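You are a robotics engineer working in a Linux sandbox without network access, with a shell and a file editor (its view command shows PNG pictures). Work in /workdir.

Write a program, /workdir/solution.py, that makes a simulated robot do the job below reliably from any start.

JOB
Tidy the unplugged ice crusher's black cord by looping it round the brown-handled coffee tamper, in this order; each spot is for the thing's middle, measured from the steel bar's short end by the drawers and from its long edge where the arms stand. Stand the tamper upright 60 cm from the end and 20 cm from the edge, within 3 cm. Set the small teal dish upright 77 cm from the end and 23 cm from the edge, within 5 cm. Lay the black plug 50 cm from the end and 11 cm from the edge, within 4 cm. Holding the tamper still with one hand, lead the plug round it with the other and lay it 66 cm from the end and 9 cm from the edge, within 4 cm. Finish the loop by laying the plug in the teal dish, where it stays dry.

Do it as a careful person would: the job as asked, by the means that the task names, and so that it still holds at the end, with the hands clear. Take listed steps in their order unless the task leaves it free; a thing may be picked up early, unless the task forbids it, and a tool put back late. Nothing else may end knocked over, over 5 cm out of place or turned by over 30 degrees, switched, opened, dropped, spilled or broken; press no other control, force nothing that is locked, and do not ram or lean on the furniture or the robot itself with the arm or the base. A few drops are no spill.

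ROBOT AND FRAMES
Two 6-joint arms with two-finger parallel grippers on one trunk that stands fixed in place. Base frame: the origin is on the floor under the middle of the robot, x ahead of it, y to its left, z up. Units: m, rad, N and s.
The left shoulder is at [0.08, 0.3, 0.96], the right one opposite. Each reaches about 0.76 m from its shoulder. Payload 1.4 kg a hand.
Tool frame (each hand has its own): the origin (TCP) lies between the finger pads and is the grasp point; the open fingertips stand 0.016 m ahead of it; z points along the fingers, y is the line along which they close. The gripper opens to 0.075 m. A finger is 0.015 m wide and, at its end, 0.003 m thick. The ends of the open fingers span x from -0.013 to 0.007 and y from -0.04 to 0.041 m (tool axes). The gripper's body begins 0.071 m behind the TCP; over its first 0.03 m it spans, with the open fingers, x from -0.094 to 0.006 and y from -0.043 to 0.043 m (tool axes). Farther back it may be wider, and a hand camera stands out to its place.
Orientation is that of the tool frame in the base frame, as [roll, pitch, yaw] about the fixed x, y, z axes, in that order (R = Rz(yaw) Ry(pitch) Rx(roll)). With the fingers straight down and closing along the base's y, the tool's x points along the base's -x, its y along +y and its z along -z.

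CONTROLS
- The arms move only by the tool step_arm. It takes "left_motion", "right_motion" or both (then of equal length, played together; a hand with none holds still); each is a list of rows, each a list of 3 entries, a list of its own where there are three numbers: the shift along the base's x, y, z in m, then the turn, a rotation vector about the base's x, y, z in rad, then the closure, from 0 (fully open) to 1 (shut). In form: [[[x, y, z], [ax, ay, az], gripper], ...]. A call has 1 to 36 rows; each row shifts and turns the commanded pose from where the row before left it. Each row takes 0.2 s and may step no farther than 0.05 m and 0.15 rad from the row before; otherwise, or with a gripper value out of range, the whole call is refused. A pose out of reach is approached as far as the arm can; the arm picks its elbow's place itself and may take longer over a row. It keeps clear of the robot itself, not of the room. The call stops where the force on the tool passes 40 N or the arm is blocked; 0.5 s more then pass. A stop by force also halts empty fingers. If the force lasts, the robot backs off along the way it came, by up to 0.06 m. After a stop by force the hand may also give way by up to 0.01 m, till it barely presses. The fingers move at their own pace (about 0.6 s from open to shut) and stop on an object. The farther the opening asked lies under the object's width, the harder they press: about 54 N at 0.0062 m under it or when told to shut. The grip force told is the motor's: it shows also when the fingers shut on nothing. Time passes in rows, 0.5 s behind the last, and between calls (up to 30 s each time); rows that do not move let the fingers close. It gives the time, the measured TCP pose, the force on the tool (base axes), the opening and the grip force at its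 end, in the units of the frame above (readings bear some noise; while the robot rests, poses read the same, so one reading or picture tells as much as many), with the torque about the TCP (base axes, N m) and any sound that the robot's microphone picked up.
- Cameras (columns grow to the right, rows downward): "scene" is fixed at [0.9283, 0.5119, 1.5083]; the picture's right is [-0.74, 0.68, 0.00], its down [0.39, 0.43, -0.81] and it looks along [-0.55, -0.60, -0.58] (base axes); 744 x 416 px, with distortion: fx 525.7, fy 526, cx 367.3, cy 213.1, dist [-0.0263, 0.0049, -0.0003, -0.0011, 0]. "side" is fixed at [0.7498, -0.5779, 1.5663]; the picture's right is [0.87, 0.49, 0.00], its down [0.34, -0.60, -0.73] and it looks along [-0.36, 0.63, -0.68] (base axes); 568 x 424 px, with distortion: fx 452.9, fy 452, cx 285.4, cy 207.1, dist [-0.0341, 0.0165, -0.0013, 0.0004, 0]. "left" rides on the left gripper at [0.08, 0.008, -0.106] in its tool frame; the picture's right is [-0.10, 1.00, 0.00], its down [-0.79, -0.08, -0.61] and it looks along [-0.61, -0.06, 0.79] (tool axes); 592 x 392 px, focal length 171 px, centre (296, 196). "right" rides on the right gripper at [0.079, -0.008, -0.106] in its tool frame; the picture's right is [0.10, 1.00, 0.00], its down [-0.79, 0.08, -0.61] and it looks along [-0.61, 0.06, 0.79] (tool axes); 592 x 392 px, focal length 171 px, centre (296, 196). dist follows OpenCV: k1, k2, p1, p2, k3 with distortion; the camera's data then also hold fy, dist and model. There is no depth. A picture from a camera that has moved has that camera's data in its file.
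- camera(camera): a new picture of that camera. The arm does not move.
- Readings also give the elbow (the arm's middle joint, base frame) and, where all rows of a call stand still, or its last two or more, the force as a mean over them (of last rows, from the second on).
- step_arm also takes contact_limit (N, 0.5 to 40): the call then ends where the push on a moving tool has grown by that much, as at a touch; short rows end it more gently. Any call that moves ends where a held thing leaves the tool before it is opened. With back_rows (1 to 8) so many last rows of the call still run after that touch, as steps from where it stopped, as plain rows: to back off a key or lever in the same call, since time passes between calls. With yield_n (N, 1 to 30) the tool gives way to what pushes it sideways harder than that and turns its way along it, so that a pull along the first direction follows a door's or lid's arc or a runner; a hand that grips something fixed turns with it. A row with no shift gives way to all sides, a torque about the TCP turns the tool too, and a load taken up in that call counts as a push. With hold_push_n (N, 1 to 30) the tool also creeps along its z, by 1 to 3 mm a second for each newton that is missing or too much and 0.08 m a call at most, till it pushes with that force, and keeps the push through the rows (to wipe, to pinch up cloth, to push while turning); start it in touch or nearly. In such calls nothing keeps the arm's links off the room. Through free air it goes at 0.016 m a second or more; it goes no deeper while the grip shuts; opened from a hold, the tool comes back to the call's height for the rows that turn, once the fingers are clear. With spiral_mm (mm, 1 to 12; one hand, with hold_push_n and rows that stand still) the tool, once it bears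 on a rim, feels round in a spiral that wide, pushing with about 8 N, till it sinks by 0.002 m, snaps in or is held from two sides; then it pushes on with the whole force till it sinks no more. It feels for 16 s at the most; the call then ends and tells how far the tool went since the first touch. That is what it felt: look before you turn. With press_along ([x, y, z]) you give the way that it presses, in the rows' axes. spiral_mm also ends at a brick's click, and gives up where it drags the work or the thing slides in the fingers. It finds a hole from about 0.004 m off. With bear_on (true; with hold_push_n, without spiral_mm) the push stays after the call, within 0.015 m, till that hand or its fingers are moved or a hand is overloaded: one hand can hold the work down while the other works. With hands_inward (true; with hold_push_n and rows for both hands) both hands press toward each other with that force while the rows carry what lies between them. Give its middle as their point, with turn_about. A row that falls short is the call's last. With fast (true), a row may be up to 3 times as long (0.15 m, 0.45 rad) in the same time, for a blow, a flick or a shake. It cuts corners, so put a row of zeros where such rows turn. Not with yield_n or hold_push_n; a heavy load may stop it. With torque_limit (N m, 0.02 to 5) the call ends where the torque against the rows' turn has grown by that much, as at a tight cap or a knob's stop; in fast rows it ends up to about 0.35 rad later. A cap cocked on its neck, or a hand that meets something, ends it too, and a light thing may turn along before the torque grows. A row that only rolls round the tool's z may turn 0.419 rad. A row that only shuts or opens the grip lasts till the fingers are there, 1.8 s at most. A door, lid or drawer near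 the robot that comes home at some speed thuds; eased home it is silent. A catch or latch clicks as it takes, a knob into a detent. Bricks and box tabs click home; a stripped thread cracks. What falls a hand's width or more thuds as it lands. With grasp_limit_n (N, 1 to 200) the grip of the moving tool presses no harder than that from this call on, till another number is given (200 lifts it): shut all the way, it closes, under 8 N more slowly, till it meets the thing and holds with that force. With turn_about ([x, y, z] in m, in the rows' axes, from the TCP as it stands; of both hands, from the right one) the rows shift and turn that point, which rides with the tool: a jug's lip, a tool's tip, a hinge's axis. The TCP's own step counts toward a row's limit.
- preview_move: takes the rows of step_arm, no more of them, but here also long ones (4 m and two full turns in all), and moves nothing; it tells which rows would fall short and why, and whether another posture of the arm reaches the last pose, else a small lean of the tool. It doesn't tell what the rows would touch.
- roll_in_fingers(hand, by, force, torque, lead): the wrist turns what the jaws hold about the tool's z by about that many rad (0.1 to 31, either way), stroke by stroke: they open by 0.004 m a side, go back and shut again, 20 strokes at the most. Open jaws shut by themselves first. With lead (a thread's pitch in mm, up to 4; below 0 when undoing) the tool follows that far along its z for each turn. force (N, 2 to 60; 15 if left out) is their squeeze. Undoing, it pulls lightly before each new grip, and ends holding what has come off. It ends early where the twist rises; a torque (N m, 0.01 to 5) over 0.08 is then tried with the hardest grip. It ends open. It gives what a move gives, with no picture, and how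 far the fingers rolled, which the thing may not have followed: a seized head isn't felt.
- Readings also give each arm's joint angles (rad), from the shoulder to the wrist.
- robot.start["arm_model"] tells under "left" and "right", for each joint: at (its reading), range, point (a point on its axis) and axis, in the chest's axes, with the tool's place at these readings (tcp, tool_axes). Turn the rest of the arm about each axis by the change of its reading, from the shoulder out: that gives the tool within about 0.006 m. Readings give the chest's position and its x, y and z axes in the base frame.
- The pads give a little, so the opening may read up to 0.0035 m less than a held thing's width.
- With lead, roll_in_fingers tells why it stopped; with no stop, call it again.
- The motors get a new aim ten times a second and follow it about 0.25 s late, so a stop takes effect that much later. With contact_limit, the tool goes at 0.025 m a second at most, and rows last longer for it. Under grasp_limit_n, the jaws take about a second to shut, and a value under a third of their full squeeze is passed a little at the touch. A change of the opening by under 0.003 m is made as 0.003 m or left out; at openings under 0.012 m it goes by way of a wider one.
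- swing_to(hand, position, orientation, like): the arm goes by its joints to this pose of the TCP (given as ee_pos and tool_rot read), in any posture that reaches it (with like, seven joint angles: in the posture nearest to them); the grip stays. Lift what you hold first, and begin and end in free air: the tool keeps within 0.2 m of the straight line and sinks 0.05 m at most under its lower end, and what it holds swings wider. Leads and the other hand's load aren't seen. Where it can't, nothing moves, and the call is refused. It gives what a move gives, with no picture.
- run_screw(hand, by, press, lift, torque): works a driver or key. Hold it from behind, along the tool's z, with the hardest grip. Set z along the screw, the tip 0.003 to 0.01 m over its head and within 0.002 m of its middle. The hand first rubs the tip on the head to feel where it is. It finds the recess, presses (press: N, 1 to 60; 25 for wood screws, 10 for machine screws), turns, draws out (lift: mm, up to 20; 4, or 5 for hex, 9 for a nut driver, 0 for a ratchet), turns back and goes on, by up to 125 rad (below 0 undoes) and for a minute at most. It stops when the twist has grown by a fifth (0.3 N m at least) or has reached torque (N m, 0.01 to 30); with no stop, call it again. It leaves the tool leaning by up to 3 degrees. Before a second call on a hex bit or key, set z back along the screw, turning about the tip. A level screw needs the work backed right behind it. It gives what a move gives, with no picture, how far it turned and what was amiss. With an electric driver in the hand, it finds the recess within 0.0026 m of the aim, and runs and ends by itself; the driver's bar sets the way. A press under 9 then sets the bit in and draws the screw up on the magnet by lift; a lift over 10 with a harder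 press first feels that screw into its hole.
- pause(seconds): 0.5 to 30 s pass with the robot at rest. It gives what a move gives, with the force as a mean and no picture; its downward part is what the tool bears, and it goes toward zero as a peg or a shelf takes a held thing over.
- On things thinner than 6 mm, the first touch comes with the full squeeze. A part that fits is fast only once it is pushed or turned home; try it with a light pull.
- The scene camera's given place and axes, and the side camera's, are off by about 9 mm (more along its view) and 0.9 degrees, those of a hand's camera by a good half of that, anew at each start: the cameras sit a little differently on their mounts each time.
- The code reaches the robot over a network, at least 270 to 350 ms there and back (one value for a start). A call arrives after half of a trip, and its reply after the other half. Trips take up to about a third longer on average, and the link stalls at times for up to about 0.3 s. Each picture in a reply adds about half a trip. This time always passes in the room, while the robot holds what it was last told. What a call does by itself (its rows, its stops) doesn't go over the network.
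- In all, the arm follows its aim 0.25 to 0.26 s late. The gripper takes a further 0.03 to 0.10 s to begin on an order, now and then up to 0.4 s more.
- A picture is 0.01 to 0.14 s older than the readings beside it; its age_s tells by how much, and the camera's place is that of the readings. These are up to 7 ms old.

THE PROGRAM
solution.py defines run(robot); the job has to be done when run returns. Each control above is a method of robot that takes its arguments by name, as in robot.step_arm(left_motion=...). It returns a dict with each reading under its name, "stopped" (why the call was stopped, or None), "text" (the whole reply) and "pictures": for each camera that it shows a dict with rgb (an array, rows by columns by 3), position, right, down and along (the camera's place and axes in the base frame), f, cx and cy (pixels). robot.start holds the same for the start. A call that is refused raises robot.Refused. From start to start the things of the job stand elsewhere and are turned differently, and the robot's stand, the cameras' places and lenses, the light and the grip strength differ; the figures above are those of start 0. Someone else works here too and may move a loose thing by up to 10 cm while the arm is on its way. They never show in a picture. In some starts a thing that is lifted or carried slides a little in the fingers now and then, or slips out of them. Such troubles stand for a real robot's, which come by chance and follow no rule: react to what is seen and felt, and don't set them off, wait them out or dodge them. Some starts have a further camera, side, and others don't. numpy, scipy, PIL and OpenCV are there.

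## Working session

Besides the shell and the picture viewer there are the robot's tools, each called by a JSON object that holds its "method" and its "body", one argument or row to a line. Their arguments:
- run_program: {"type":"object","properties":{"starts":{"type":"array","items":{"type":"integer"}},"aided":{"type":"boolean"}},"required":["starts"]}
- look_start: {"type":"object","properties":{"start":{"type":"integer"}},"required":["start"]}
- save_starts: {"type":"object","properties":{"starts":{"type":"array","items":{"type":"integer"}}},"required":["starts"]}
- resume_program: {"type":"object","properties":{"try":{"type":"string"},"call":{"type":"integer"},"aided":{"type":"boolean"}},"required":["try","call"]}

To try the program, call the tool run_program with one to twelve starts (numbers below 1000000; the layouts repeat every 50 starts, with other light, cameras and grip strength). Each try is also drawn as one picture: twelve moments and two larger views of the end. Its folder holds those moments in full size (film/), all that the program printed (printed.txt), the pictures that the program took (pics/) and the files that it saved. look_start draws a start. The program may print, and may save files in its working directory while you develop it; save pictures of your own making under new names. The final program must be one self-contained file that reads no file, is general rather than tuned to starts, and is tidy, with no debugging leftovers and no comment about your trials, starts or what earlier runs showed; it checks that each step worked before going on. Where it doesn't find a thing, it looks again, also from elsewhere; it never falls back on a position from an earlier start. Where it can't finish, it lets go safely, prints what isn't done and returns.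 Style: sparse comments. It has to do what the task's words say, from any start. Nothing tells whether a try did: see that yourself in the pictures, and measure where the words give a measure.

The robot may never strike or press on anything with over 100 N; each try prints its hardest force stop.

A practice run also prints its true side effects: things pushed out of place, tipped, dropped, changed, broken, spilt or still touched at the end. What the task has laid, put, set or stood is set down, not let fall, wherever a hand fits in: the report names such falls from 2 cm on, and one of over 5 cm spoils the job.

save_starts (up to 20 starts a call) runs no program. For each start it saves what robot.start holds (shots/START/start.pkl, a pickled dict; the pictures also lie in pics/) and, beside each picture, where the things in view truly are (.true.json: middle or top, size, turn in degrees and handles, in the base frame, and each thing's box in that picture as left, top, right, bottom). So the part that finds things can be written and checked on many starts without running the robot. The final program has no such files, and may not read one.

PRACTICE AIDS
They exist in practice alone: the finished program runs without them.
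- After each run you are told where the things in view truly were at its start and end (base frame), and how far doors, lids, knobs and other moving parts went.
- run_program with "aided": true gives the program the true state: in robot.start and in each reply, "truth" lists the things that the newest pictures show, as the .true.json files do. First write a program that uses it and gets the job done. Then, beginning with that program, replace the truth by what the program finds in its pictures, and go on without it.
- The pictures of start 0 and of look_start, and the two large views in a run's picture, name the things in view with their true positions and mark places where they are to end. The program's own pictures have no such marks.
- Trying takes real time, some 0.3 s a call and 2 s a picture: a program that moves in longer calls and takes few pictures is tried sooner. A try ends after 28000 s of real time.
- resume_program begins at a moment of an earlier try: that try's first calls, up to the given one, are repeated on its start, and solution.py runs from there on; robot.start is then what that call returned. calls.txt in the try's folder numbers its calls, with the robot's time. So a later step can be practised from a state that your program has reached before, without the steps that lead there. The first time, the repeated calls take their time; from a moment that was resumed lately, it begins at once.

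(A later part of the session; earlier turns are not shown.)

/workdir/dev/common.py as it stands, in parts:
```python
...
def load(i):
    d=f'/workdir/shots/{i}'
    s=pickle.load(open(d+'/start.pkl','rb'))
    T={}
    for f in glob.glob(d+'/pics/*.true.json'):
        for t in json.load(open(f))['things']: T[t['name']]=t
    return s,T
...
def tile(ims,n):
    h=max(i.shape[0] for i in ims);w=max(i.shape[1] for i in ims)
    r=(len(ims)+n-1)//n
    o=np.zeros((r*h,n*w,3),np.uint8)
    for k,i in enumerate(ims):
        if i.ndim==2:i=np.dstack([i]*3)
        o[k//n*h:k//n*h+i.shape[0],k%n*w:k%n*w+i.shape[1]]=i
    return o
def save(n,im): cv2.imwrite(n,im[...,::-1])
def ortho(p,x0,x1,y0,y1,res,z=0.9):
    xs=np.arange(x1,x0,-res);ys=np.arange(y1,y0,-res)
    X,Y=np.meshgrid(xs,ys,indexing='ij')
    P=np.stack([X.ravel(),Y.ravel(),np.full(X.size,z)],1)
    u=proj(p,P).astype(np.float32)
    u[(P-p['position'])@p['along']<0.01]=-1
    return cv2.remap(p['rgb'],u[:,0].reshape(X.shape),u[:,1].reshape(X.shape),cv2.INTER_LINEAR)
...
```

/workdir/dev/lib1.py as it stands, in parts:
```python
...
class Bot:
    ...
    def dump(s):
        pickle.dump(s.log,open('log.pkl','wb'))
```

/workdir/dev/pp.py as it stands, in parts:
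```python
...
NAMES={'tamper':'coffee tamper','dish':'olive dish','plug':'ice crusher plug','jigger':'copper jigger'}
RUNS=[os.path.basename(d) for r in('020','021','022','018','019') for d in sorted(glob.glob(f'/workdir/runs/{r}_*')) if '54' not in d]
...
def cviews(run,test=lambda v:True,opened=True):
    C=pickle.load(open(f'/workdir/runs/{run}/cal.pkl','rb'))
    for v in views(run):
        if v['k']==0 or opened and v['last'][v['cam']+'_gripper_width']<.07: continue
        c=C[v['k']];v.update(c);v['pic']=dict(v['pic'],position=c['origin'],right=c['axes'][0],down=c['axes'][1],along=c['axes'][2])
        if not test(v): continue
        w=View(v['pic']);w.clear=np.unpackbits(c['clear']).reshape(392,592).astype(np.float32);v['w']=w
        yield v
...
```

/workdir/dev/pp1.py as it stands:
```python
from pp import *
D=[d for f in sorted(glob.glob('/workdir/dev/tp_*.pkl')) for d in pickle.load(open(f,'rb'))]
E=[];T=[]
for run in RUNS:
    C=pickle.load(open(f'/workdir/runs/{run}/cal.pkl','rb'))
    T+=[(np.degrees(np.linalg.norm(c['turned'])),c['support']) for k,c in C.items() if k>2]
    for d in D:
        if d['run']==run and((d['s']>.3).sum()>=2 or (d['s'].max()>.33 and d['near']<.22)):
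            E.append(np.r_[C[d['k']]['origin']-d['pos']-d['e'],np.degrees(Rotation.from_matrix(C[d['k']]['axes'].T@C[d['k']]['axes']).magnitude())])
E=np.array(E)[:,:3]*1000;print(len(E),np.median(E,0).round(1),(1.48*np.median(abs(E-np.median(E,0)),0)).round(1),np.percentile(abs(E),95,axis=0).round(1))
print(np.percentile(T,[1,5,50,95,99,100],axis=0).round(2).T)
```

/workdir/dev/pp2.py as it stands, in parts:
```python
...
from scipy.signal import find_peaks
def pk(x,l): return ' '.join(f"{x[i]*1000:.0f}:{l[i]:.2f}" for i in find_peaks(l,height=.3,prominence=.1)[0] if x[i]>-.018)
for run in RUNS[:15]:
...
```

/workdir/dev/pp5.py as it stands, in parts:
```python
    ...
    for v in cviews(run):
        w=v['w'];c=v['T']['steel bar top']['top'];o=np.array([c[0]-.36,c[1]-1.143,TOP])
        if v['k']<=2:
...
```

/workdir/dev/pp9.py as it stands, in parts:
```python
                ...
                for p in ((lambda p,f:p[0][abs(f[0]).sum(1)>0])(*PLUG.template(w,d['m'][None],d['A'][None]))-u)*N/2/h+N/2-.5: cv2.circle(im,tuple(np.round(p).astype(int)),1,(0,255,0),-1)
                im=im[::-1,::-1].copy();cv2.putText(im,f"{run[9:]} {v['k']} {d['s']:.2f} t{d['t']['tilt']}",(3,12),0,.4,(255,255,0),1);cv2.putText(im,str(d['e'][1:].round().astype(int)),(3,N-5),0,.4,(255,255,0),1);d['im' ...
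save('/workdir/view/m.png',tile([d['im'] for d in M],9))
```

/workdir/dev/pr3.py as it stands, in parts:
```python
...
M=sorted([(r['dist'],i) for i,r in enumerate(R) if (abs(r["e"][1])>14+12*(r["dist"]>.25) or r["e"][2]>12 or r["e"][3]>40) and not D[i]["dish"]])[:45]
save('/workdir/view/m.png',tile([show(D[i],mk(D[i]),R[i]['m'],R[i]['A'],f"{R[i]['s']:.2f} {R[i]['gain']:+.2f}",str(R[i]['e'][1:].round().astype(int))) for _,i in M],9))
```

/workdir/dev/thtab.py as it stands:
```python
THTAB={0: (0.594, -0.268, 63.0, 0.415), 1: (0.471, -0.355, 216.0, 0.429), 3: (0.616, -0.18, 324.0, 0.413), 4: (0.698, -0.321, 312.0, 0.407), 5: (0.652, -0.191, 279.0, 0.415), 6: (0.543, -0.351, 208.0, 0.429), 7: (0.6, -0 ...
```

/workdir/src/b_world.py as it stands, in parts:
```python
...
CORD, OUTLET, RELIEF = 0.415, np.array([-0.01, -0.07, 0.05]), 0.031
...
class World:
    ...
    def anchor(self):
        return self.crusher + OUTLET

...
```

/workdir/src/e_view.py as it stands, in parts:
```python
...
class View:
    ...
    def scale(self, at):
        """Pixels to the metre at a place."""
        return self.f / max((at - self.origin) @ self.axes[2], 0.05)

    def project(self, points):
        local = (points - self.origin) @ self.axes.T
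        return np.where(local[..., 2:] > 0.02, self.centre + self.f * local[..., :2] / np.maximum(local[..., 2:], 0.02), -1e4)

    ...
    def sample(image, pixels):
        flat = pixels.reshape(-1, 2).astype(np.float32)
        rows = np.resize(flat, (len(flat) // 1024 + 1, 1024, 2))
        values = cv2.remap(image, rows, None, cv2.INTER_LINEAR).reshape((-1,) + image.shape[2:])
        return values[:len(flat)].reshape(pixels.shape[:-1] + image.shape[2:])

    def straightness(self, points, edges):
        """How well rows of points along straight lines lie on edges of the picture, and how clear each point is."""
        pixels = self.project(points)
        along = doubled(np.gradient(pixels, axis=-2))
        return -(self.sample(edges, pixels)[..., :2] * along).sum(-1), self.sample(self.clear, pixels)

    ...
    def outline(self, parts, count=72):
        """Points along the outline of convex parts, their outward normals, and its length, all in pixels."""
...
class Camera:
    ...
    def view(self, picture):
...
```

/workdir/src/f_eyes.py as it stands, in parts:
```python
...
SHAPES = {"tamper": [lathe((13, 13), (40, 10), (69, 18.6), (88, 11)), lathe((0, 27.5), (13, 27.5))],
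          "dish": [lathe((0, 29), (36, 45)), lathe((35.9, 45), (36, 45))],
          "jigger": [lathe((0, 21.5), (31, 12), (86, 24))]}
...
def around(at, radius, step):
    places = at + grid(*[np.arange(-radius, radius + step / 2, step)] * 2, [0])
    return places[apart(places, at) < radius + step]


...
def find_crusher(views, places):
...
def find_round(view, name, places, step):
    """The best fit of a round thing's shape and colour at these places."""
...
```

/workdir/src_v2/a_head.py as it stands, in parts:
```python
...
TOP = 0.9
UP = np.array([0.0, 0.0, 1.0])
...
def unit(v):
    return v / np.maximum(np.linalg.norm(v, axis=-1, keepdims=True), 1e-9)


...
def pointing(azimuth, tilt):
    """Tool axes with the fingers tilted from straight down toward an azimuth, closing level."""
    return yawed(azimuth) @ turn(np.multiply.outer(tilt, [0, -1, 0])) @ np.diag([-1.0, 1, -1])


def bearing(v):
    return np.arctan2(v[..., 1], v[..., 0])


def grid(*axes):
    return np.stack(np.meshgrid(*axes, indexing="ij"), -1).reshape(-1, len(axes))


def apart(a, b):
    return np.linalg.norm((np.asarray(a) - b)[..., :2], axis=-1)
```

```bash
cd /workdir && export OMP_NUM_THREADS=1 && python3 dev/pp1.py; cat > dev/q1.py <<'E'
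from pp import *
from scipy.signal import find_peaks
def edge(view, starts, along):
    fit, clear = view.straightness(starts[:, None] + np.linspace(0, 1, 120)[:, None] * along, view.edges)
    return (fit * clear).sum(1) / np.maximum(clear.sum(1), 40)
def pk(x,l): return ' '.join(f"{x[i]*1000:.0f}:{l[i]:.2f}" for i in find_peaks(l,height=.25,prominence=.1)[0] if x[i]>-.012)
for run in RUNS[:22]:
    o=[run[4:]];W=[]
    for v in cviews(run,lambda v:v['k']<=2):
        c=v['T']['steel bar top']['top'];xs=np.arange(.2,.9,.001);w=v['w'];W.append(w)
        l=edge(w,grid(xs,[w.origin[1]-.3],[TOP]),np.array([0,.6,0]));o+=[v['cam'][0],pk(xs-c[0]+.36,l)]
        if v['cam']=='right':
            ys=np.arange(-1,-.3,.001);l=edge(w,grid([c[0]-.34],ys,[TOP]),np.array([.45,0,0]));o+=['END',pk(ys-c[1]+1.143,l)]
    O=np.array([c[0]-.36,c[1]-1.143,TOP])
    at,s=find_crusher(W,O+grid(np.arange(.1,.55,.005),np.arange(.2,1.1,.005),[0]));o+=['CR',((at-[c[0]-.04,c[1]-.55,TOP])*1000).round()[:2],round(s,2)]
    print(*o)
E
python3 dev/q1.py
```

```text
209 [ 2.7 -0.4  0.2] [2.6 2.2 2.4] [7.6 5.4 6.6]
[[9.00000e-02 1.30000e-01 4.00000e-01 1.03000e+00 1.79000e+00 4.87000e+00]
 [6.28910e+02 1.13012e+03 2.17074e+03 3.52590e+03 4.08348e+03 4.57936e+03]]
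start1 l -10:0.41 -5:0.30 -3:0.55 2:0.38 5:0.29 r -1:0.47 2:0.46 6:0.31 END 8:0.37 CR [-6.  5.] 0.19
start13 l -8:0.42 -3:0.36 3:0.45 8:0.30 r -8:0.33 -4:0.52 1:0.48 6:0.32 END 1:0.59 CR [-3. -2.] 0.25
start3 l -11:0.29 -5:0.47 3:0.53 9:0.29 r -7:0.53 0:0.61 6:0.34 END 4:0.62 CR [-3. -4.] 0.24
start31 l -8:0.47 0:0.48 7:0.36 r -9:0.64 -1:0.71 5:0.57 END 1:0.47 CR [-4. -2.] 0.23
start0 l -6:0.47 3:0.56 r -8:0.47 1:0.66 10:0.42 END -5:0.53 CR [-4.  1.] 0.17
start10 l -7:0.40 1:0.42 8:0.33 r -9:0.40 -2:0.73 4:0.57 END 6:0.51 CR [-2.  2.] 0.21
start17 l -9:0.29 1:0.39 6:0.29 r -8:0.30 -4:0.38 1:0.44 6:0.30 318:0.28 END 5:0.55 CR [-4. -1.] 0.24
start20 l -6:0.57 2:0.48 9:0.26 r -6:0.40 1:0.68 7:0.41 END 1:0.49 CR [-4.  3.] 0.23
start55 l 3:0.59 r -8:0.66 -5:0.25 -1:0.50 5:0.29 END -2:0.45 CR [-1. -4.] 0.23
start62 l -6:0.49 3:0.57 9:0.34 r -12:0.50 -7:0.60 1:0.60 6:0.43 END -3:0.46 CR [-2. -2.] 0.24
start74 l -9:0.38 -4:0.28 1:0.47 6:0.28 r -8:0.36 -4:0.63 -2:0.28 1:0.49 6:0.37 END 2:0.67 CR [-4. -2.] 0.25
start81 l -12:0.29 -6:0.59 2:0.49 r -8:0.64 -4:0.31 0:0.69 6:0.46 END 0:0.41 CR [-4. -4.] 0.22
start55 l 3:0.56 9:0.25 r -8:0.64 -5:0.27 -1:0.53 5:0.32 END -3:0.45 CR [-1. -2.] 0.25
start77 l -8:0.27 -5:0.30 1:0.52 6:0.37 r -8:0.26 -5:0.43 1:0.66 6:0.51 END -6:0.64 CR [-3.  2.] 0.22
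start96 l -11:0.30 -5:0.39 3:0.48 r -7:0.56 0:0.56 7:0.35 END -2:0.47 CR [-1. -2.] 0.22
start0 l -6:0.46 4:0.56 r -10:0.48 -1:0.65 8:0.43 END 6:0.50 CR [-5.  2.] 0.17
start13 l -8:0.47 -3:0.34 2:0.49 7:0.28 r -7:0.38 -3:0.44 -1:0.31 2:0.56 6:0.31 END 2:0.58 CR [-3. -2.] 0.25
start1 l -10:0.36 -3:0.57 2:0.43 5:0.27 r -2:0.27 2:0.43 6:0.36 END 9:0.41 CR [ 0. 10.] 0.19
start12 l -7:0.48 0:0.44 7:0.32 r -6:0.51 1:0.72 7:0.39 END 1:0.66 CR [-4.  0.] 0.25
start17 l -10:0.29 0:0.39 5:0.27 r -5:0.38 0:0.40 5:0.27 317:0.30 END -1:0.55 CR [-4. -2.] 0.23
start3 l -5:0.51 3:0.54 9:0.30 r -9:0.49 -2:0.61 5:0.33 END -1:0.62 CR [-3. -2.] 0.25
start31 l -8:0.44 1:0.44 8:0.31 r -8:0.63 0:0.61 5:0.55 END 0:0.46 CR [-4. -2.] 0.23
```

```bash
cd /workdir && export OMP_NUM_THREADS=1 && cat > dev/q2.py <<'E'
from pp import *
out=[];rng=np.random.default_rng(0)
for run in RUNS[:15][int(sys.argv[1])::2]:
    for v in cviews(run):
        w=v['w'];c=v['T']['steel bar top']['top'];o=np.array([c[0]-.36,c[1]-1.143,TOP])
        for n in SHAPES:
            t=v['T'][NAMES[n]];at=np.r_[t['centre'][:2],TOP];t0=time.time()
            now=NAMES[n] in v['now'];depth=(at-w.origin)@w.axes[2];dist=np.linalg.norm(at-w.origin)
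            if dist>.65 or n=='jigger' and v['k']>3: continue
            vis=w.sample(w.clear,w.outline([p+at for p in SHAPES[n][0]])[0]).mean() if depth>.06 else 0
            if vis<.3: continue
            step=np.clip(.012*dist,.002,.006)
            places=around(at+np.r_[rng.normal(size=2)*.02,0],.12,step);places=places[(places[:,0]>o[0])&((places-w.origin)@w.axes[2]>.06)]
            F=find_round(w,n,places,step);t1=time.time()-t0
            G=find_round(w,n,places[apart(places,at)>.05],step)
            out.append(dict(run=run,k=v['k'],tag=v['tag'],n=n,now=now,vis=vis,dist=dist,at=at,origin=w.origin,F=F,G=G,t=t1,tilt=t.get('tilt',0),z=t['centre'][2]))
pickle.dump(out,open(f'/workdir/dev/rt_{sys.argv[1]}.pkl','wb'))
E
cat > dev/q3.py <<'E'
from pp import *
D=[d for i in '01' for d in pickle.load(open(f'/workdir/dev/rt_{i}.pkl','rb'))]
print('time',np.mean([d['t'] for d in D]))
np.set_printoptions(suppress=True,linewidth=150)
for n in SHAPES:
  for lo,hi in((0,.22),(.22,.4),(.4,.65)):
    T=[];Fa=[];miss=[]
    for d in D:
        if d['n']!=n or not lo<d['dist']<hi or not d['now'] or d['tilt']>20: continue
        f=d['F']
        if d['vis']>.75:
            if apart(f[1],d['at'])<.03:
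                ray=unit((d['at']-d['origin'])*[1,1,0]);e=f[1]-d['at'];T.append([f[0],e@ray*1000,np.cross(ray,e)[2]*1000,e[2]*1000,f[2]])
            else: miss.append((d['run'][:3]+d['run'][9:],d['k'],round(f[0],2)))
        if apart(d['G'][1],d['at'])>.04: Fa.append(d['G'][0])
    if not T: continue
    print(n,lo,len(T),'miss',len(miss),*miss[:8]);print(*np.percentile(T,[0,5,50,95,100],axis=0).round(2).T);print('   false',np.percentile(Fa,[50,90,98,100]).round(2) if Fa else '')
E
(python3 dev/q2.py 0 & python3 dev/q2.py 1; wait); python3 dev/q3.py
```

```text
time 0.07722017112051606
tamper 0 63 miss 0
[0.26 0.27 0.34 0.42 0.49] [-6.17 -1.73  3.    7.52  8.16] [-4.49 -1.88  1.55  4.67  6.03] [-3.47 -1.92  0.49  2.83  3.73] [-0.13 -0.06  0.03  0.11  0.14]
   false [0.11 0.16 0.17 0.18]
tamper 0.22 128 miss 1 ('02013', 57, np.float64(0.24))
[0.14 0.25 0.36 0.46 0.52] [-4.35 -1.5   3.96 15.37 23.37] [-6.18 -3.49  0.84  4.86  8.72] [-4.43 -2.63  0.72  4.3   6.98] [-0.09 -0.04  0.08  0.2   0.32]
   false [0.11 0.2  0.27 0.32]
tamper 0.4 85 miss 5 ('0203', 14, np.float64(0.35)) ('02155', 9, np.float64(0.13)) ('02155', 15, np.float64(0.24)) ('02155', 21, np.float64(0.28)) ('02155', 33, np.float64(0.26))
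[0.22 0.24 0.34 0.41 0.45] [-10.19  -4.99   1.69  14.87  21.85] [-7.25 -3.58 -0.57  2.03  5.84] [-3.3  -2.29 -0.26  1.99  2.73] [-0.13 -0.05  0.1   0.17  0.24]
   false [0.11 0.19 0.27 0.35]
dish 0 12 miss 0
[0.21 0.22 0.28 0.45 0.45] [-0.93 -0.53  2.12  5.02  5.62] [-2.87 -1.82  0.98  4.32  5.15] [-2.47 -2.44 -0.86  0.82  0.94] [-0.63 -0.61 -0.35 -0.21 -0.12]
   false [-0.04  0.02  0.04  0.04]
dish 0.22 87 miss 11 ('0210', 12, np.float64(0.3)) ('02155', 12, np.float64(0.25)) ('02155', 18, np.float64(0.31)) ('02155', 24, np.float64(0.33)) ('02155', 30, np.float64(0.32)) ('02155', 36, np.float64(0.34)) ('02155', 42, np.float64(0.33)) ('02031', 53, np.float64(0.09))
[0.04 0.17 0.37 0.47 0.53] [-25.11  -3.38   1.22   8.25  21.89] [-13.61  -3.06   0.16   4.13  10.49] [-5.62 -3.61 -0.28  3.31  4.32] [-0.6  -0.53 -0.28  0.02  0.06]
   false [-0.02  0.15  0.33  0.34]
dish 0.4 98 miss 7 ('0210', 9, np.float64(0.44)) ('02155', 15, np.float64(0.03)) ('02155', 21, np.float64(0.03)) ('02155', 27, np.float64(0.11)) ('02155', 33, np.float64(0.02)) ('02155', 39, np.float64(-0.0)) ('02277', 31, np.float64(0.2))
[0.14 0.21 0.35 0.47 0.51] [-19.84  -3.82   1.95  10.7   28.17] [-25.87  -6.36  -1.17   3.12   6.08] [-3.63 -2.81 -0.58  1.88  3.05] [-0.59 -0.49 -0.27 -0.06  0.03]
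   false [0.03 0.15 0.2  0.29]
jigger 0.22 14 miss 0
[0.54 0.54 0.62 0.67 0.69] [0.02 0.45 2.8  5.44 6.69] [-2.69 -2.6  -0.91  2.83  6.4 ] [-4.8  -4.61 -2.95 -1.88 -1.83] [0.39 0.39 0.43 0.47 0.48]
   false [-0.16 -0.07 -0.01  0.  ]
jigger 0.4 1 miss 0
[0.54 0.54 0.54 0.54 0.54] [8.03 8.03 8.03 8.03 8.03] [-4.47 -4.47 -4.47 -4.47 -4.47] [-3.52 -3.52 -3.52 -3.52 -3.52] [0.45 0.45 0.45 0.45 0.45]
   false [0.07 0.07 0.07 0.07]
```

```bash
cd /workdir && export OMP_NUM_THREADS=1 && cat > dev/q4.py <<'E'
from pp import *
D=[d for i in '01' for d in pickle.load(open(f'/workdir/dev/rt_{i}.pkl','rb'))]
S=[d for d in D if d['now'] and d['tilt']<20 and d['vis']>.75 and d['F'][0]>.24 and apart(d['F'][1],d['at'])>.018]
ims=[]
for d in S[::max(1,len(S)//16)][:20]:
    v=next(cviews(d['run'],lambda v:v['k']==d['k']));w=v['w'];c=w.project(d['at']+.03*UP);h=int(.11*w.scale(d['at']))
    sc=150/h;M=np.array([[-sc,0,150+sc*c[0]],[0,-sc,150+sc*c[1]]]);im=cv2.warpAffine(w.rgb,M,(300,300),flags=cv2.INTER_CUBIC)
    for at,col in((d['at'],(0,255,0)),(d['F'][1],(255,0,255))):
        for parts in SHAPES[d['n']]:
            for p in w.outline([q+at for q in parts],30)[0]: cv2.circle(im,tuple(np.round(M@[*p,1]).astype(int)),1,col,-1)
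    cv2.putText(im,f"{d['run'][:3]}_{d['run'][9:]} {d['k']} {d['n']} {d['F'][0]:.2f} d{d['dist']:.2f}",(2,12),0,.45,(255,255,0),1);ims.append(im)
print(len(S));save('view/m.png',tile(ims,5))
E
python3 dev/q4.py
```

```text
21
```

View /workdir/view/m.png

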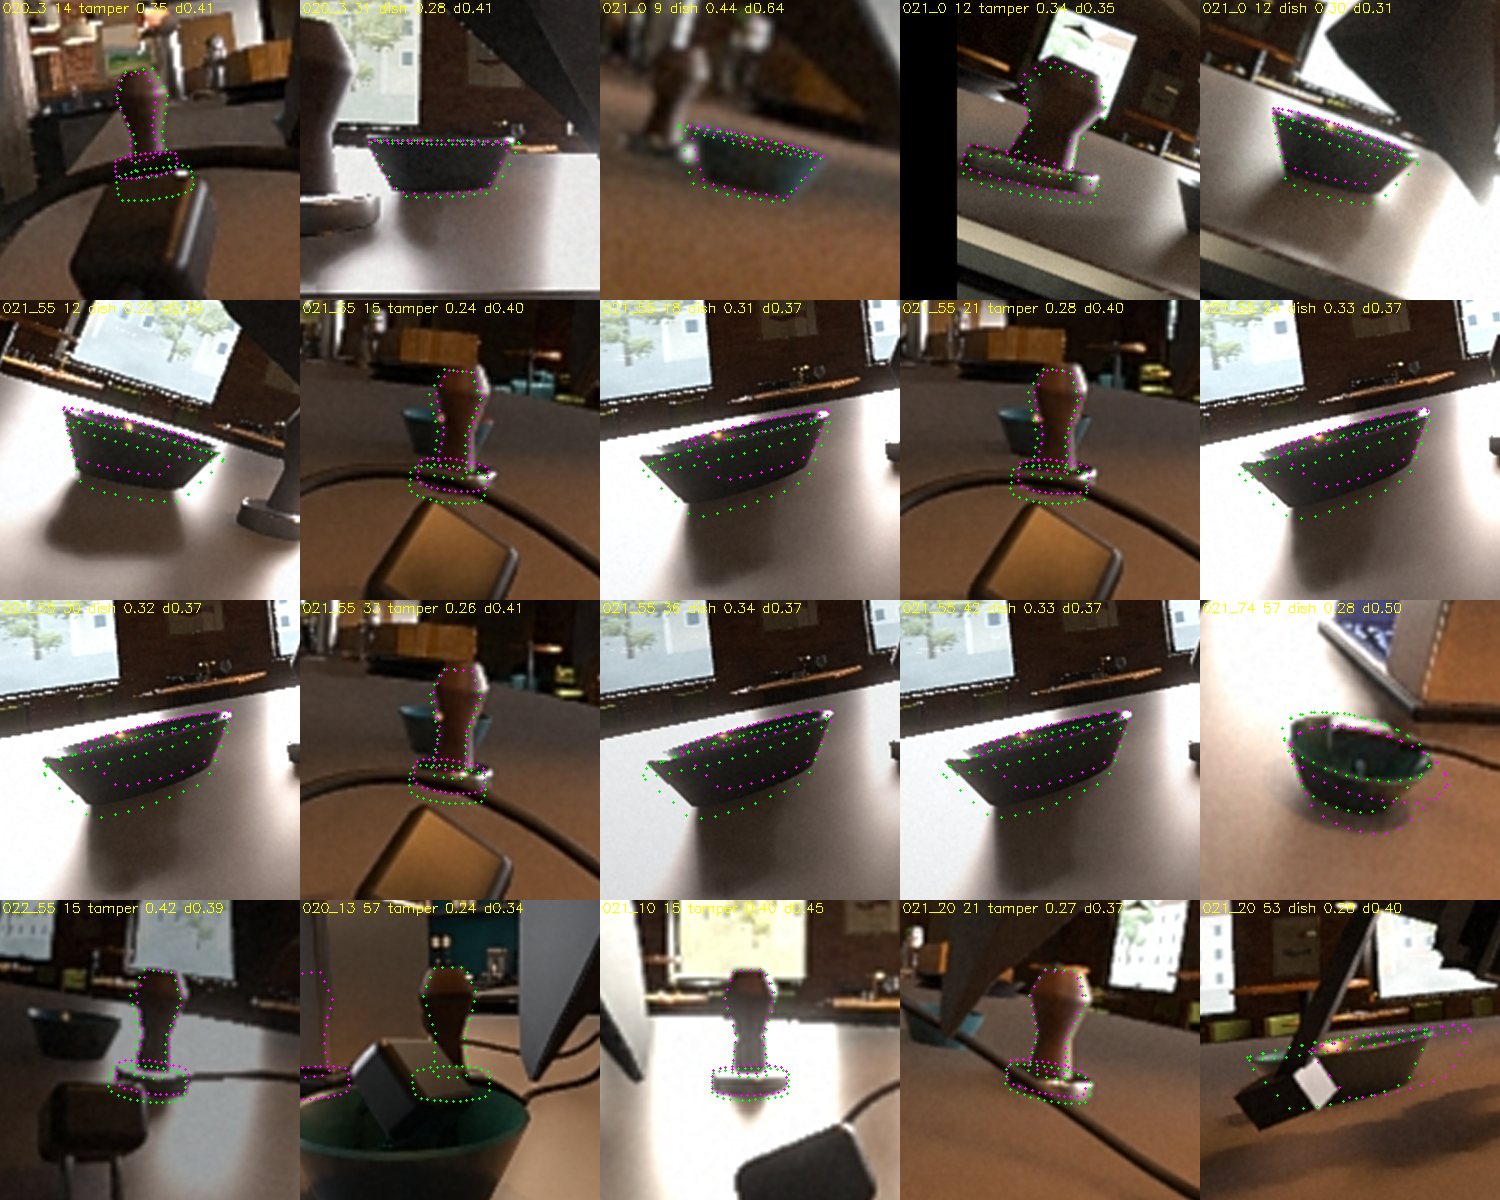

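```bash
cd /workdir && export OMP_NUM_THREADS=1 && cat dev/thtab.py | head -20; cat > dev/q5.py <<'E'
from pp import *
ims=[]
for run in RUNS[:15]:
    for v in cviews(run,lambda v:v['k']==2 or v['tag']=='start' and v['cam']=='right'):
        c=v['T']['steel bar top']['top'];o=np.array([c[0]-.375,c[1]-1.143])
        im=ortho(v['pic'],o[0],o[0]+.42,o[1]+.22,o[1]+.8,.002,.9035)
        cv2.putText(im,f"{run[9:]} {v['k']}",(2,12),0,.45,(255,255,0),1);ims.append(im)
save('view/m.png',tile(ims,6))
E
python3 dev/q5.py
```

```text
THTAB={0: (0.594, -0.268, 63.0, 0.415), 1: (0.471, -0.355, 216.0, 0.429), 3: (0.616, -0.18, 324.0, 0.413), 4: (0.698, -0.321, 312.0, 0.407), 5: (0.652, -0.191, 279.0, 0.415), 6: (0.543, -0.351, 208.0, 0.429), 7: (0.6, -0.27, 34.0, 0.413), 8: (0.61, -0.111, 134.0, 0.437), 9: (0.515, -0.277, 90.0, 0.416), 10: (0.675, -0.264, 158.0, 0.425), 11: (0.549, -0.175, 13.0, 0.394), 12: (0.659, -0.305, -6.0, 0.403), 13: (0.578, -0.263, 45.0, 0.407), 14: (0.598, -0.339, 156.0, 0.422), 15: (0.494, -0.329, -56.0, 0.412), 16: (0.634, -0.315, 24.0, 0.423), 17: (0.561, -0.307, -101.0, 0.412), 18: (0.632, -0.307, 131.0, 0.425), 19: (0.515, -0.242, 160.0, 0.418), 20: (0.642, -0.34, 224.0, 0.429), 21: (0.654, -0.349, -68.0, 0.4), 22: (0.616, -0.217, 103.0, 0.424), 23: (0.527, -0.298, 125.0, 0.423), 24: (0.582, -0.169, 211.0, 0.423), 25: (0.564, -0.316, 157.0, 0.427), 26: (0.543, -0.213, 65.0, 0.407), 27: (0.663, -0.346, 316.0, 0.402), 28: (0.665, -0.306, -78.0, 0.393), 29: (0.6, -0.316, 32.0, 0.421), 30: (0.546, -0.218, 237.0, 0.427), 31: (0.688, -0.127, 179.0, 0.431), 32: (0.635, -0.26, 174.0, 0.42), 33: (0.529, -0.307, 138.0, 0.416), 34: (0.504, -0.317, 49.0, 0.416), 35: (0.557, -0.306, 54.0, 0.406), 36: (0.691, -0.306, 135.0, 0.427), 37: (0.534, -0.363, 18.0, 0.415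), 38: (0.56, -0.137, 32.0, 0.399), 39: (0.526, -0.353, 94.0, 0.422), 40: (0.472, -0.33, 49.0, 0.414), 41: (0.562, -0.31, 99.0, 0.413), 42: (0.51, -0.287, -15.0, 0.403), 43: (0.56, -0.258, -122.0, 0.42), 44: (0.674, -0.237, 184.0, 0.416), 45: (0.776, -0.278, 73.0, 0.423), 46: (0.617, -0.135, 343.0, 0.407), 47: (0.633, -0.216, 196.0, 0.409), 48: (0.525, -0.343, -77.0, 0.416), 49: (0.434, -0.289, 151.0, 0.412)}
```

View /workdir/view/m.png

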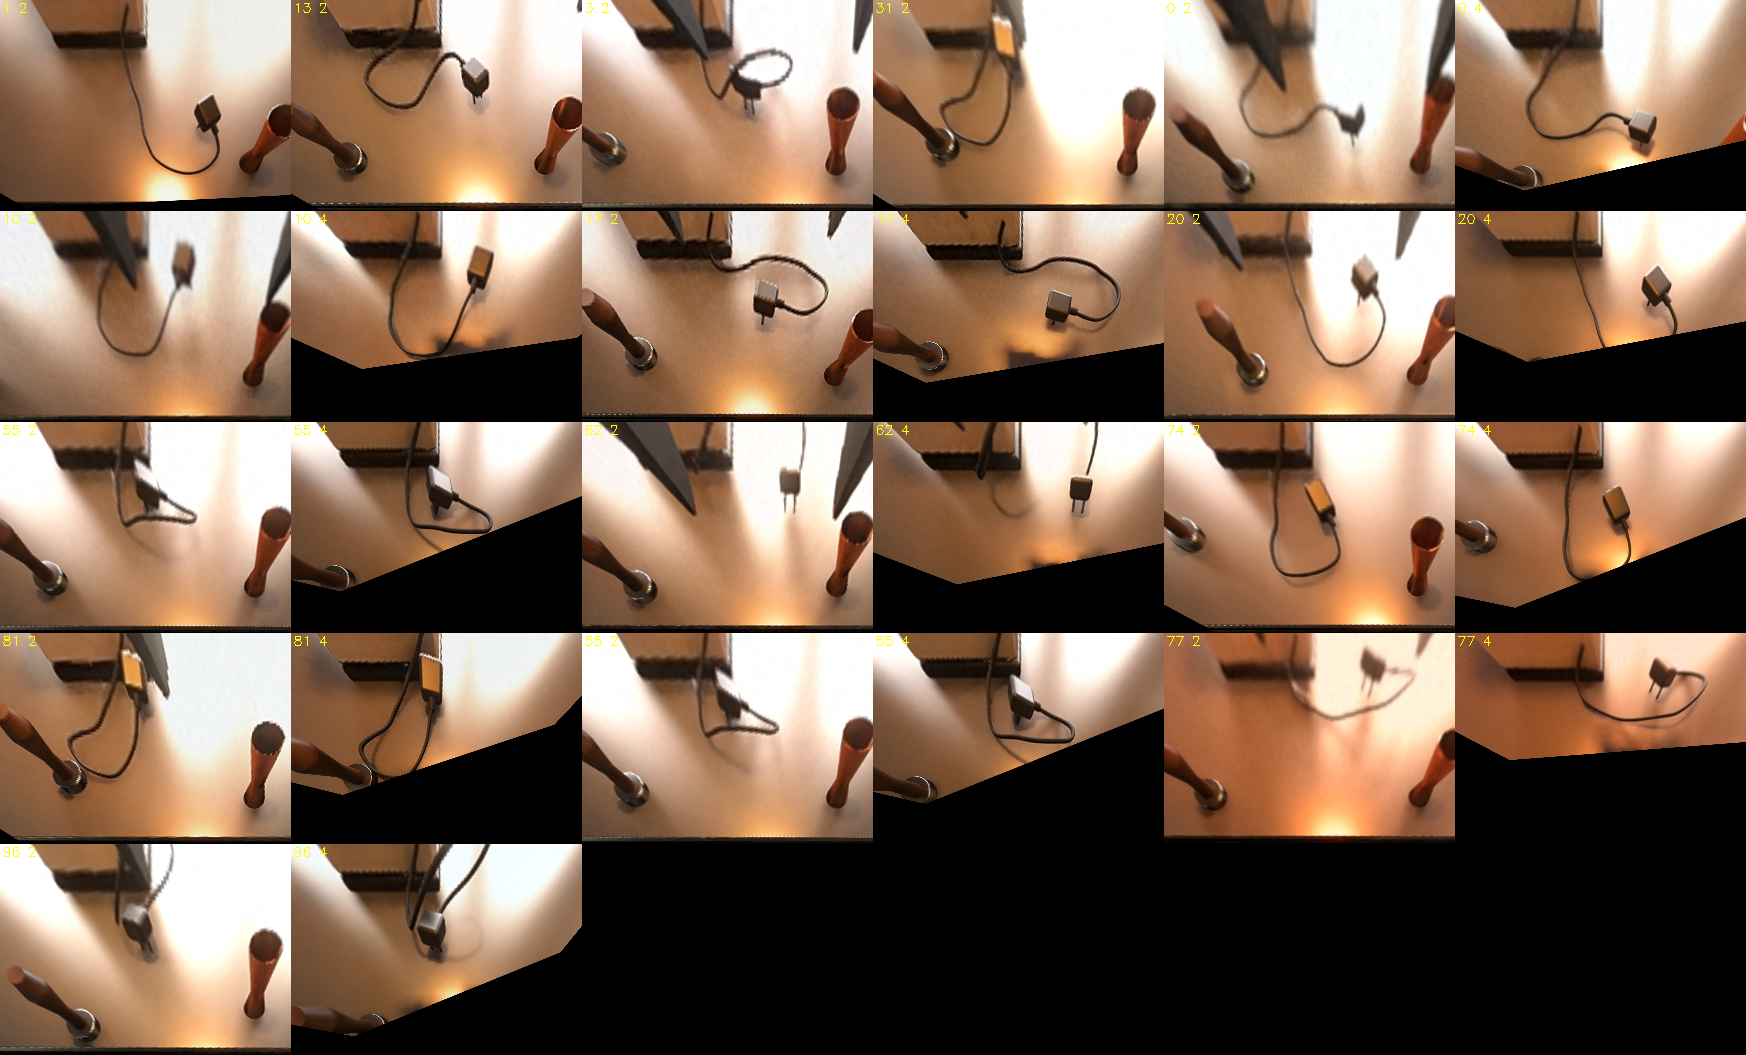

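```bash
cd /workdir && export OMP_NUM_THREADS=1 && cat >> src/f_eyes.py <<'E'


def darker(view, points, along):
    """How much these points look like a dark cord that runs this way, from about 0 to 1."""
    across = 0.0065 * unit(np.cross(along, points - view.origin))
    pixels = view.project(points)
    aside = view.project(points + across) - pixels
    aside *= np.maximum(2.6 / np.maximum(np.linalg.norm(aside, axis=-1, keepdims=True), 0.1), 1)
    middle, *sides = view.sample(view.shade[..., 1], np.array([pixels, pixels + aside, pixels - aside]))
    depth, clear = np.minimum(*sides) - middle, view.sample(view.clear, pixels)
    return clear * np.maximum(depth / (np.abs(depth) + 0.15), -0.2) + (1 - clear) * 0.25


def trace_cord(views, anchor, plug):
    """The cord's likeliest course from the crusher to the plug, and how well the pictures bear it out."""
    count = 34
    step, bends = CORD / count, grid([-0.55, -0.33, -0.15, 0, 0.15, 0.33, 0.55], [-0.3, 0, 0.3])
    points = anchor + grid([-0.006, 0.006], np.arange(-0.009, 0.01, 0.003), [-0.004, 0.004])
    ways, scores, history = np.tile([-1.0, 0, 0], (len(points), 1)), np.zeros(len(points)), []
    for left in step * np.arange(count)[::-1]:
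        side = unit(np.cross(UP, ways))
        turned = unit(ways[:, None] + bends @ np.stack([side, np.cross(ways, side)], 1))
        turned[..., 2] = np.maximum(turned[..., 2], (TOP + 0.0035 - points[:, 2:]) / step)
        came, turned = np.repeat(np.arange(len(ways)), len(bends)), unit(turned.reshape(-1, 3))
        ends = points[came] + step * turned
        gains = (np.mean([darker(view, ends - share * step * turned, turned) for view in views for share in (0, 0.5)], 0)
                 - 1.2 * ((turned - ways[came]) ** 2).sum(1) - 1.5 * np.minimum(ends[:, 2] - TOP, 0.06))
        scores = scores[came] + gains
        short = np.linalg.norm(plug - ends - min(left + RELIEF, 0.04) * turned, axis=1) - max(left + RELIEF - 0.04, 0)
        promise = scores - 120 * np.maximum(short - 0.006, 0)
        order = np.argsort(-promise)[:12000]
        cells = np.round(np.c_[ends[order] / [0.004, 0.004, 0.008], 3 * turned[order]]) @ (211.0 ** np.arange(6))
        order = order[np.sort(np.unique(cells, return_index=True)[1])[:2000]]
        points, ways, scores = ends[order], turned[order], scores[order]
        history.append((came[order], points))
    k, course = 0, []
    for came, points in reversed(history):
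        course.insert(0, points[k])
        k = came[k]
    return np.array([anchor] + course), promise.max() / count


def winding(course):
    """How far a course has turned, seen from above, since it left the crusher."""
    return np.unwrap(np.r_[0, bearing(course[:-1] - course[1:])])[-1]
E
cat > dev/q6.py <<'E'
from pp import *
from thtab import THTAB
ims=[]
for run in RUNS[:15]:
    V=list(cviews(run,lambda v:v['k']==2 or v['tag']=='start' and v['cam']=='right'));v=V[0]
    c=v['T']['steel bar top']['top'];o=np.array([c[0]-.375,c[1]-1.143]);anchor=np.array([c[0]-.04,c[1]-.55,TOP])+OUTLET
    mid=np.array(v['T'][NAMES['plug']]['centre'])+[0,0,.006]
    t=time.time();course,s=trace_cord([v['w'] for v in V],anchor,mid)
    print(run,len(V),round(s,2),round(np.degrees(winding(np.vstack([course,mid])))),THTAB[int(run[9:])%50][2],'zmax',round(course[5:,2].max()-TOP,3),round(time.time()-t,1))
    for v in V:
        w=v['w'];im=ortho(v['pic'],o[0],o[0]+.5,o[1]+.22,o[1]+.8,.002,.9035)
        P=w.origin+(course-w.origin)*((.9035-w.origin[2])/(course[:,2:]-w.origin[2]))
        for p in P: cv2.circle(im,(int((o[1]+.8-p[1])/.002),int((o[0]+.5-p[0])/.002)),1,(0,255,0),-1)
        cv2.putText(im,f"{run[9:]} {v['k']}",(2,12),0,.45,(255,255,0),1);ims.append(im)
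save('view/m.png',tile(ims,6))
E
python3 dev/q6.py
```

```text
020_start1 1 0.41 115 216.0 zmax 0.131 0.7
020_start13 1 0.57 151 45.0 zmax 0.128 0.7
020_start3 1 0.46 -215 324.0 zmax 0.129 0.8
020_start31 1 0.49 -289 179.0 zmax 0.055 0.8
021_start0 2 0.26 169 63.0 zmax 0.13 1.2
021_start10 2 0.56 163 158.0 zmax 0.033 1.2
021_start17 2 0.4 218 -101.0 zmax 0.139 1.1
021_start20 2 0.48 223 224.0 zmax 0.027 1.1
021_start55 2 0.48 282 279.0 zmax 0.04 1.2
021_start62 2 0.36 214 -6.0 zmax 0.149 1.0
021_start74 2 0.52 204 211.0 zmax 0.029 1.1
021_start81 2 0.48 74 179.0 zmax 0.032 1.1
022_start55 2 0.36 299 279.0 zmax 0.089 1.1
022_start77 2 0.37 219 316.0 zmax 0.115 1.0
022_start96 2 0.36 336 343.0 zmax 0.1 1.1
```

View /workdir/view/m.png

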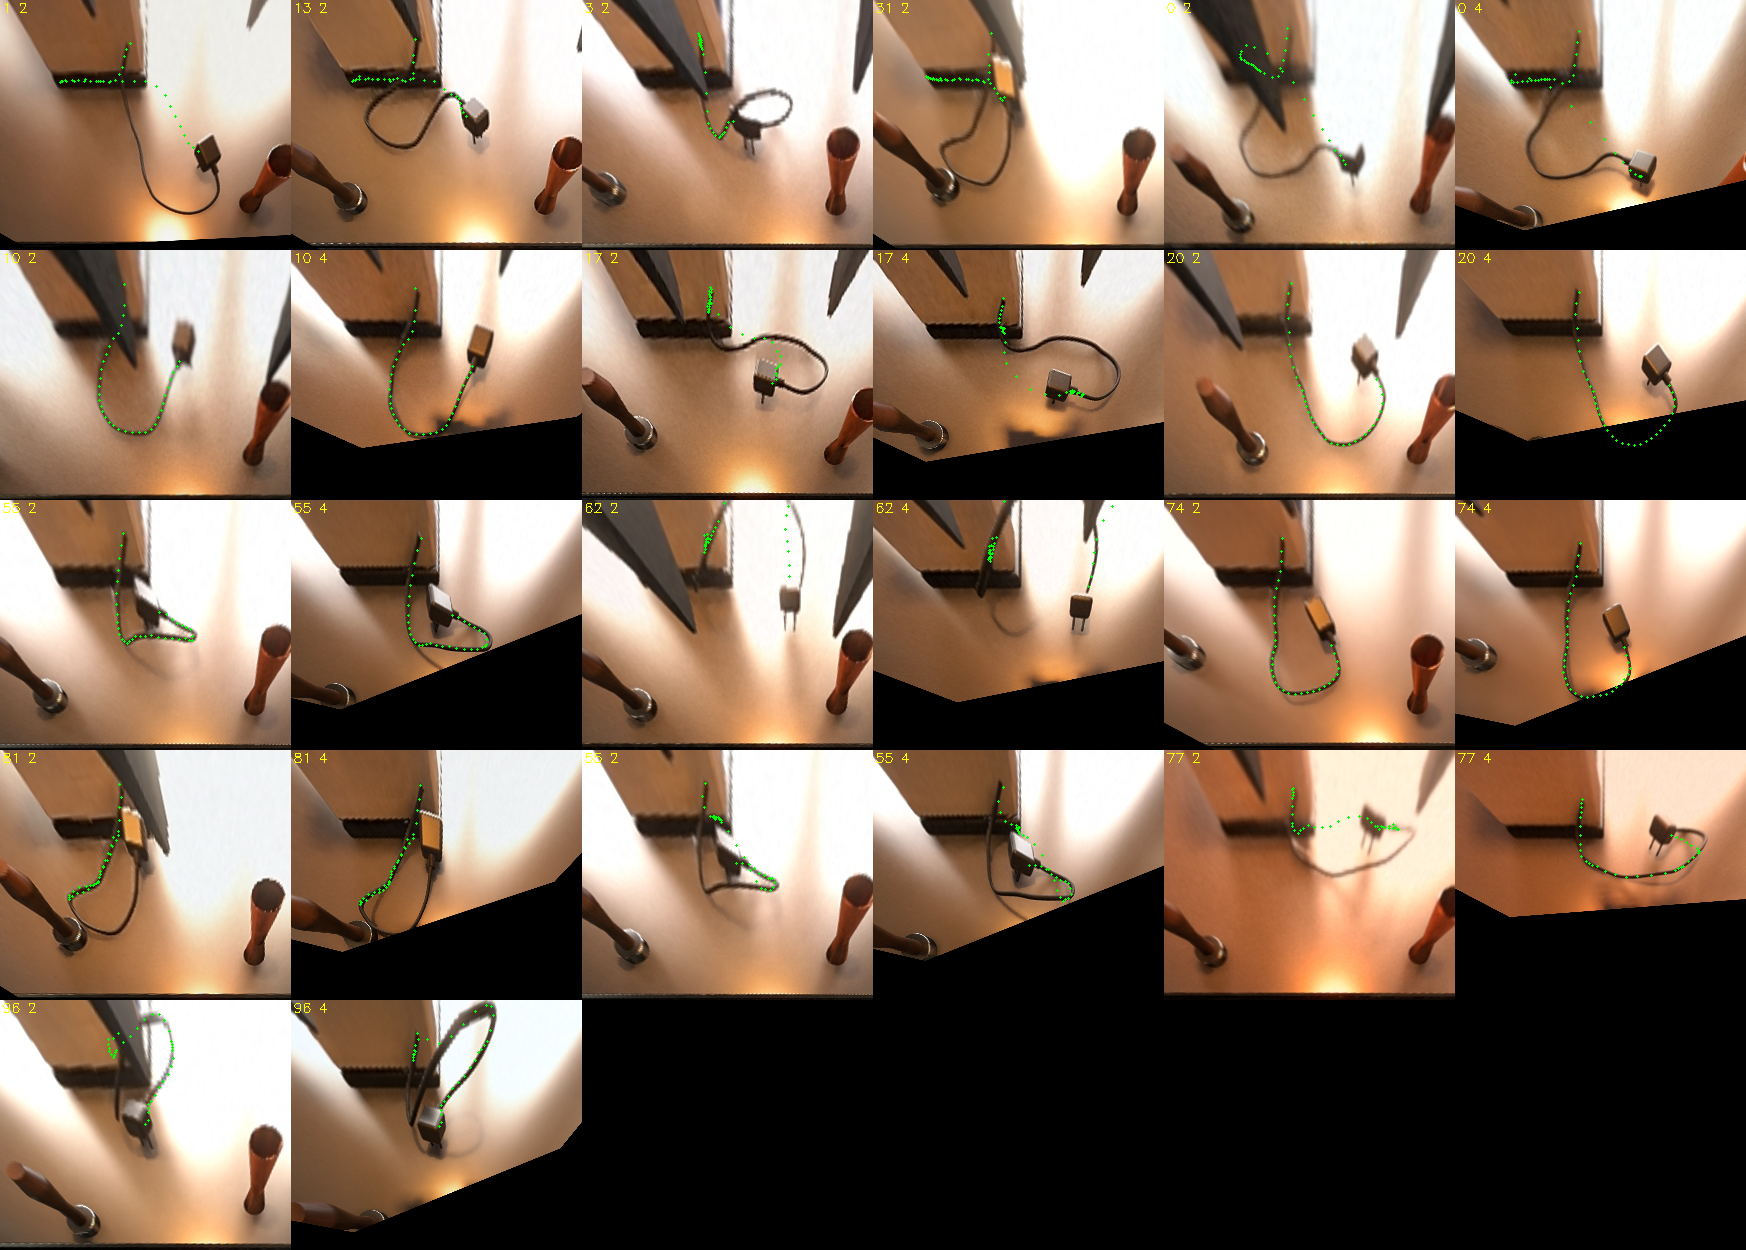

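```bash
cd /workdir && export OMP_NUM_THREADS=1 && python3 - <<'E'
s=open('src/f_eyes.py').read()
s=s[:s.index('def darker(')]+'''def darker(view, points, along):
    """How much these points look like a dark cord that runs this way, from about 0 to 1."""
    across = np.cross(along, unit(points - view.origin))
    pixels = view.project(points)
    aside = view.project(points + 0.0065 * unit(across)) - pixels
    aside *= np.maximum(2.6 / np.maximum(np.linalg.norm(aside, axis=-1, keepdims=True), 0.1), 1)
    middle, *sides = view.sample(view.shade[..., 1], np.array([pixels, pixels + aside, pixels - aside]))
    depth, clear = np.minimum(*sides) - middle, view.sample(view.clear, pixels)
    seen = np.maximum(depth / (np.abs(depth) + 0.1), -0.2) * np.minimum(1.4 * np.linalg.norm(across, axis=-1), 1)
    return clear * seen + (1 - clear) * 0.25


def trace_cord(views, plug, anchor):
    """The cord's likeliest course from the plug's middle to the crusher, and how well the pictures bear it out."""
    count = 34
    step, bends = CORD / count, grid([-0.55, -0.33, -0.15, 0, 0.15, 0.33, 0.55], [-0.3, 0, 0.3])
    ways = -pointing(*np.radians(grid(np.arange(0, 360, 8), np.arange(0, 125, 12)).T))[..., 2]
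    points, scores = plug + RELIEF * ways, np.zeros(len(ways))
    history = [(np.zeros(len(ways), int), points)]
    for left in step * np.arange(count)[::-1]:
        side = unit(np.cross(UP, ways + 1e-6))
        turned = unit(ways[:, None] + bends @ np.stack([side, np.cross(ways, side)], 1))
        turned[..., 2] = np.maximum(turned[..., 2], np.minimum(TOP + 0.0035 - points[:, 2:], 0) / step)
        came, turned = np.repeat(np.arange(len(ways)), len(bends)), unit(turned.reshape(-1, 3))
        ends = points[came] + step * turned
        gains = np.mean([darker(view, ends - share * step * turned, turned) for view in views for share in (0, 0.5)], 0)
        gains = np.minimum(gains, np.where((ends[:, 0] > anchor[0] - 0.012) & (np.abs(ends[:, 1] - anchor[1] - 0.07) < 0.09), 0.2, 1))
        scores = scores[came] + gains - 1.0 * ((turned - ways[came]) ** 2).sum(1) - 2 * np.minimum(ends[:, 2] - TOP, 0.08)
        last = min(left, 0.03)
        short = np.linalg.norm(anchor - [last, 0, 0] - ends, axis=1) - (left - last)
        promise = scores - 120 * np.maximum(short - 0.012, 0) + 2 * turned[:, 0] * (left < 0.02)
        order = np.argsort(-promise)[:12000]
        cells = np.round(np.c_[ends[order] / [0.004, 0.004, 0.008], 3 * turned[order]]) @ (211.0 ** np.arange(6))
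        order = order[np.sort(np.unique(cells, return_index=True)[1])[:2000]]
        points, ways, scores = ends[order], turned[order], scores[order]
        history.append((came[order], points))
    k, course = 0, []
    for came, points in reversed(history):
        course.append(points[k])
        k = came[k]
    return np.array(course + [plug]), (promise.max() - 2) / count


def winding(course):
    """How far a course has turned, seen from above, since it left the crusher."""
    return np.unwrap(np.r_[0, bearing(course[:-1] - course[1:])])[-1]
'''
open('src/f_eyes.py','w').write(s)
E
sed -i 's/V\],anchor,mid)/V],mid,anchor)/; s/winding(np.vstack(\[course,mid\]))/winding(course)/' dev/q6.py; python3 dev/q6.py
```

```text
020_start1 1 0.72 220 216.0 zmax 0.031 0.9
020_start13 1 0.59 36 45.0 zmax 0.033 1.0
020_start3 1 0.55 -52 324.0 zmax 0.025 0.9
020_start31 1 0.59 172 179.0 zmax 0.027 0.9
021_start0 2 0.5 68 63.0 zmax 0.032 1.5
021_start10 2 0.61 164 158.0 zmax 0.03 1.6
021_start17 2 0.67 -116 -101.0 zmax 0.032 1.6
021_start20 2 0.52 228 224.0 zmax 0.027 1.6
021_start55 2 0.49 292 279.0 zmax 0.039 1.6
021_start62 2 0.35 -20 -6.0 zmax 0.075 1.6
021_start74 2 0.56 204 211.0 zmax 0.025 1.6
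021_start81 2 0.59 180 179.0 zmax 0.032 1.6
022_start55 2 0.49 316 279.0 zmax 0.039 1.6
022_start77 2 0.5 300 316.0 zmax 0.03 1.6
022_start96 2 0.33 340 343.0 zmax 0.093 1.6
```

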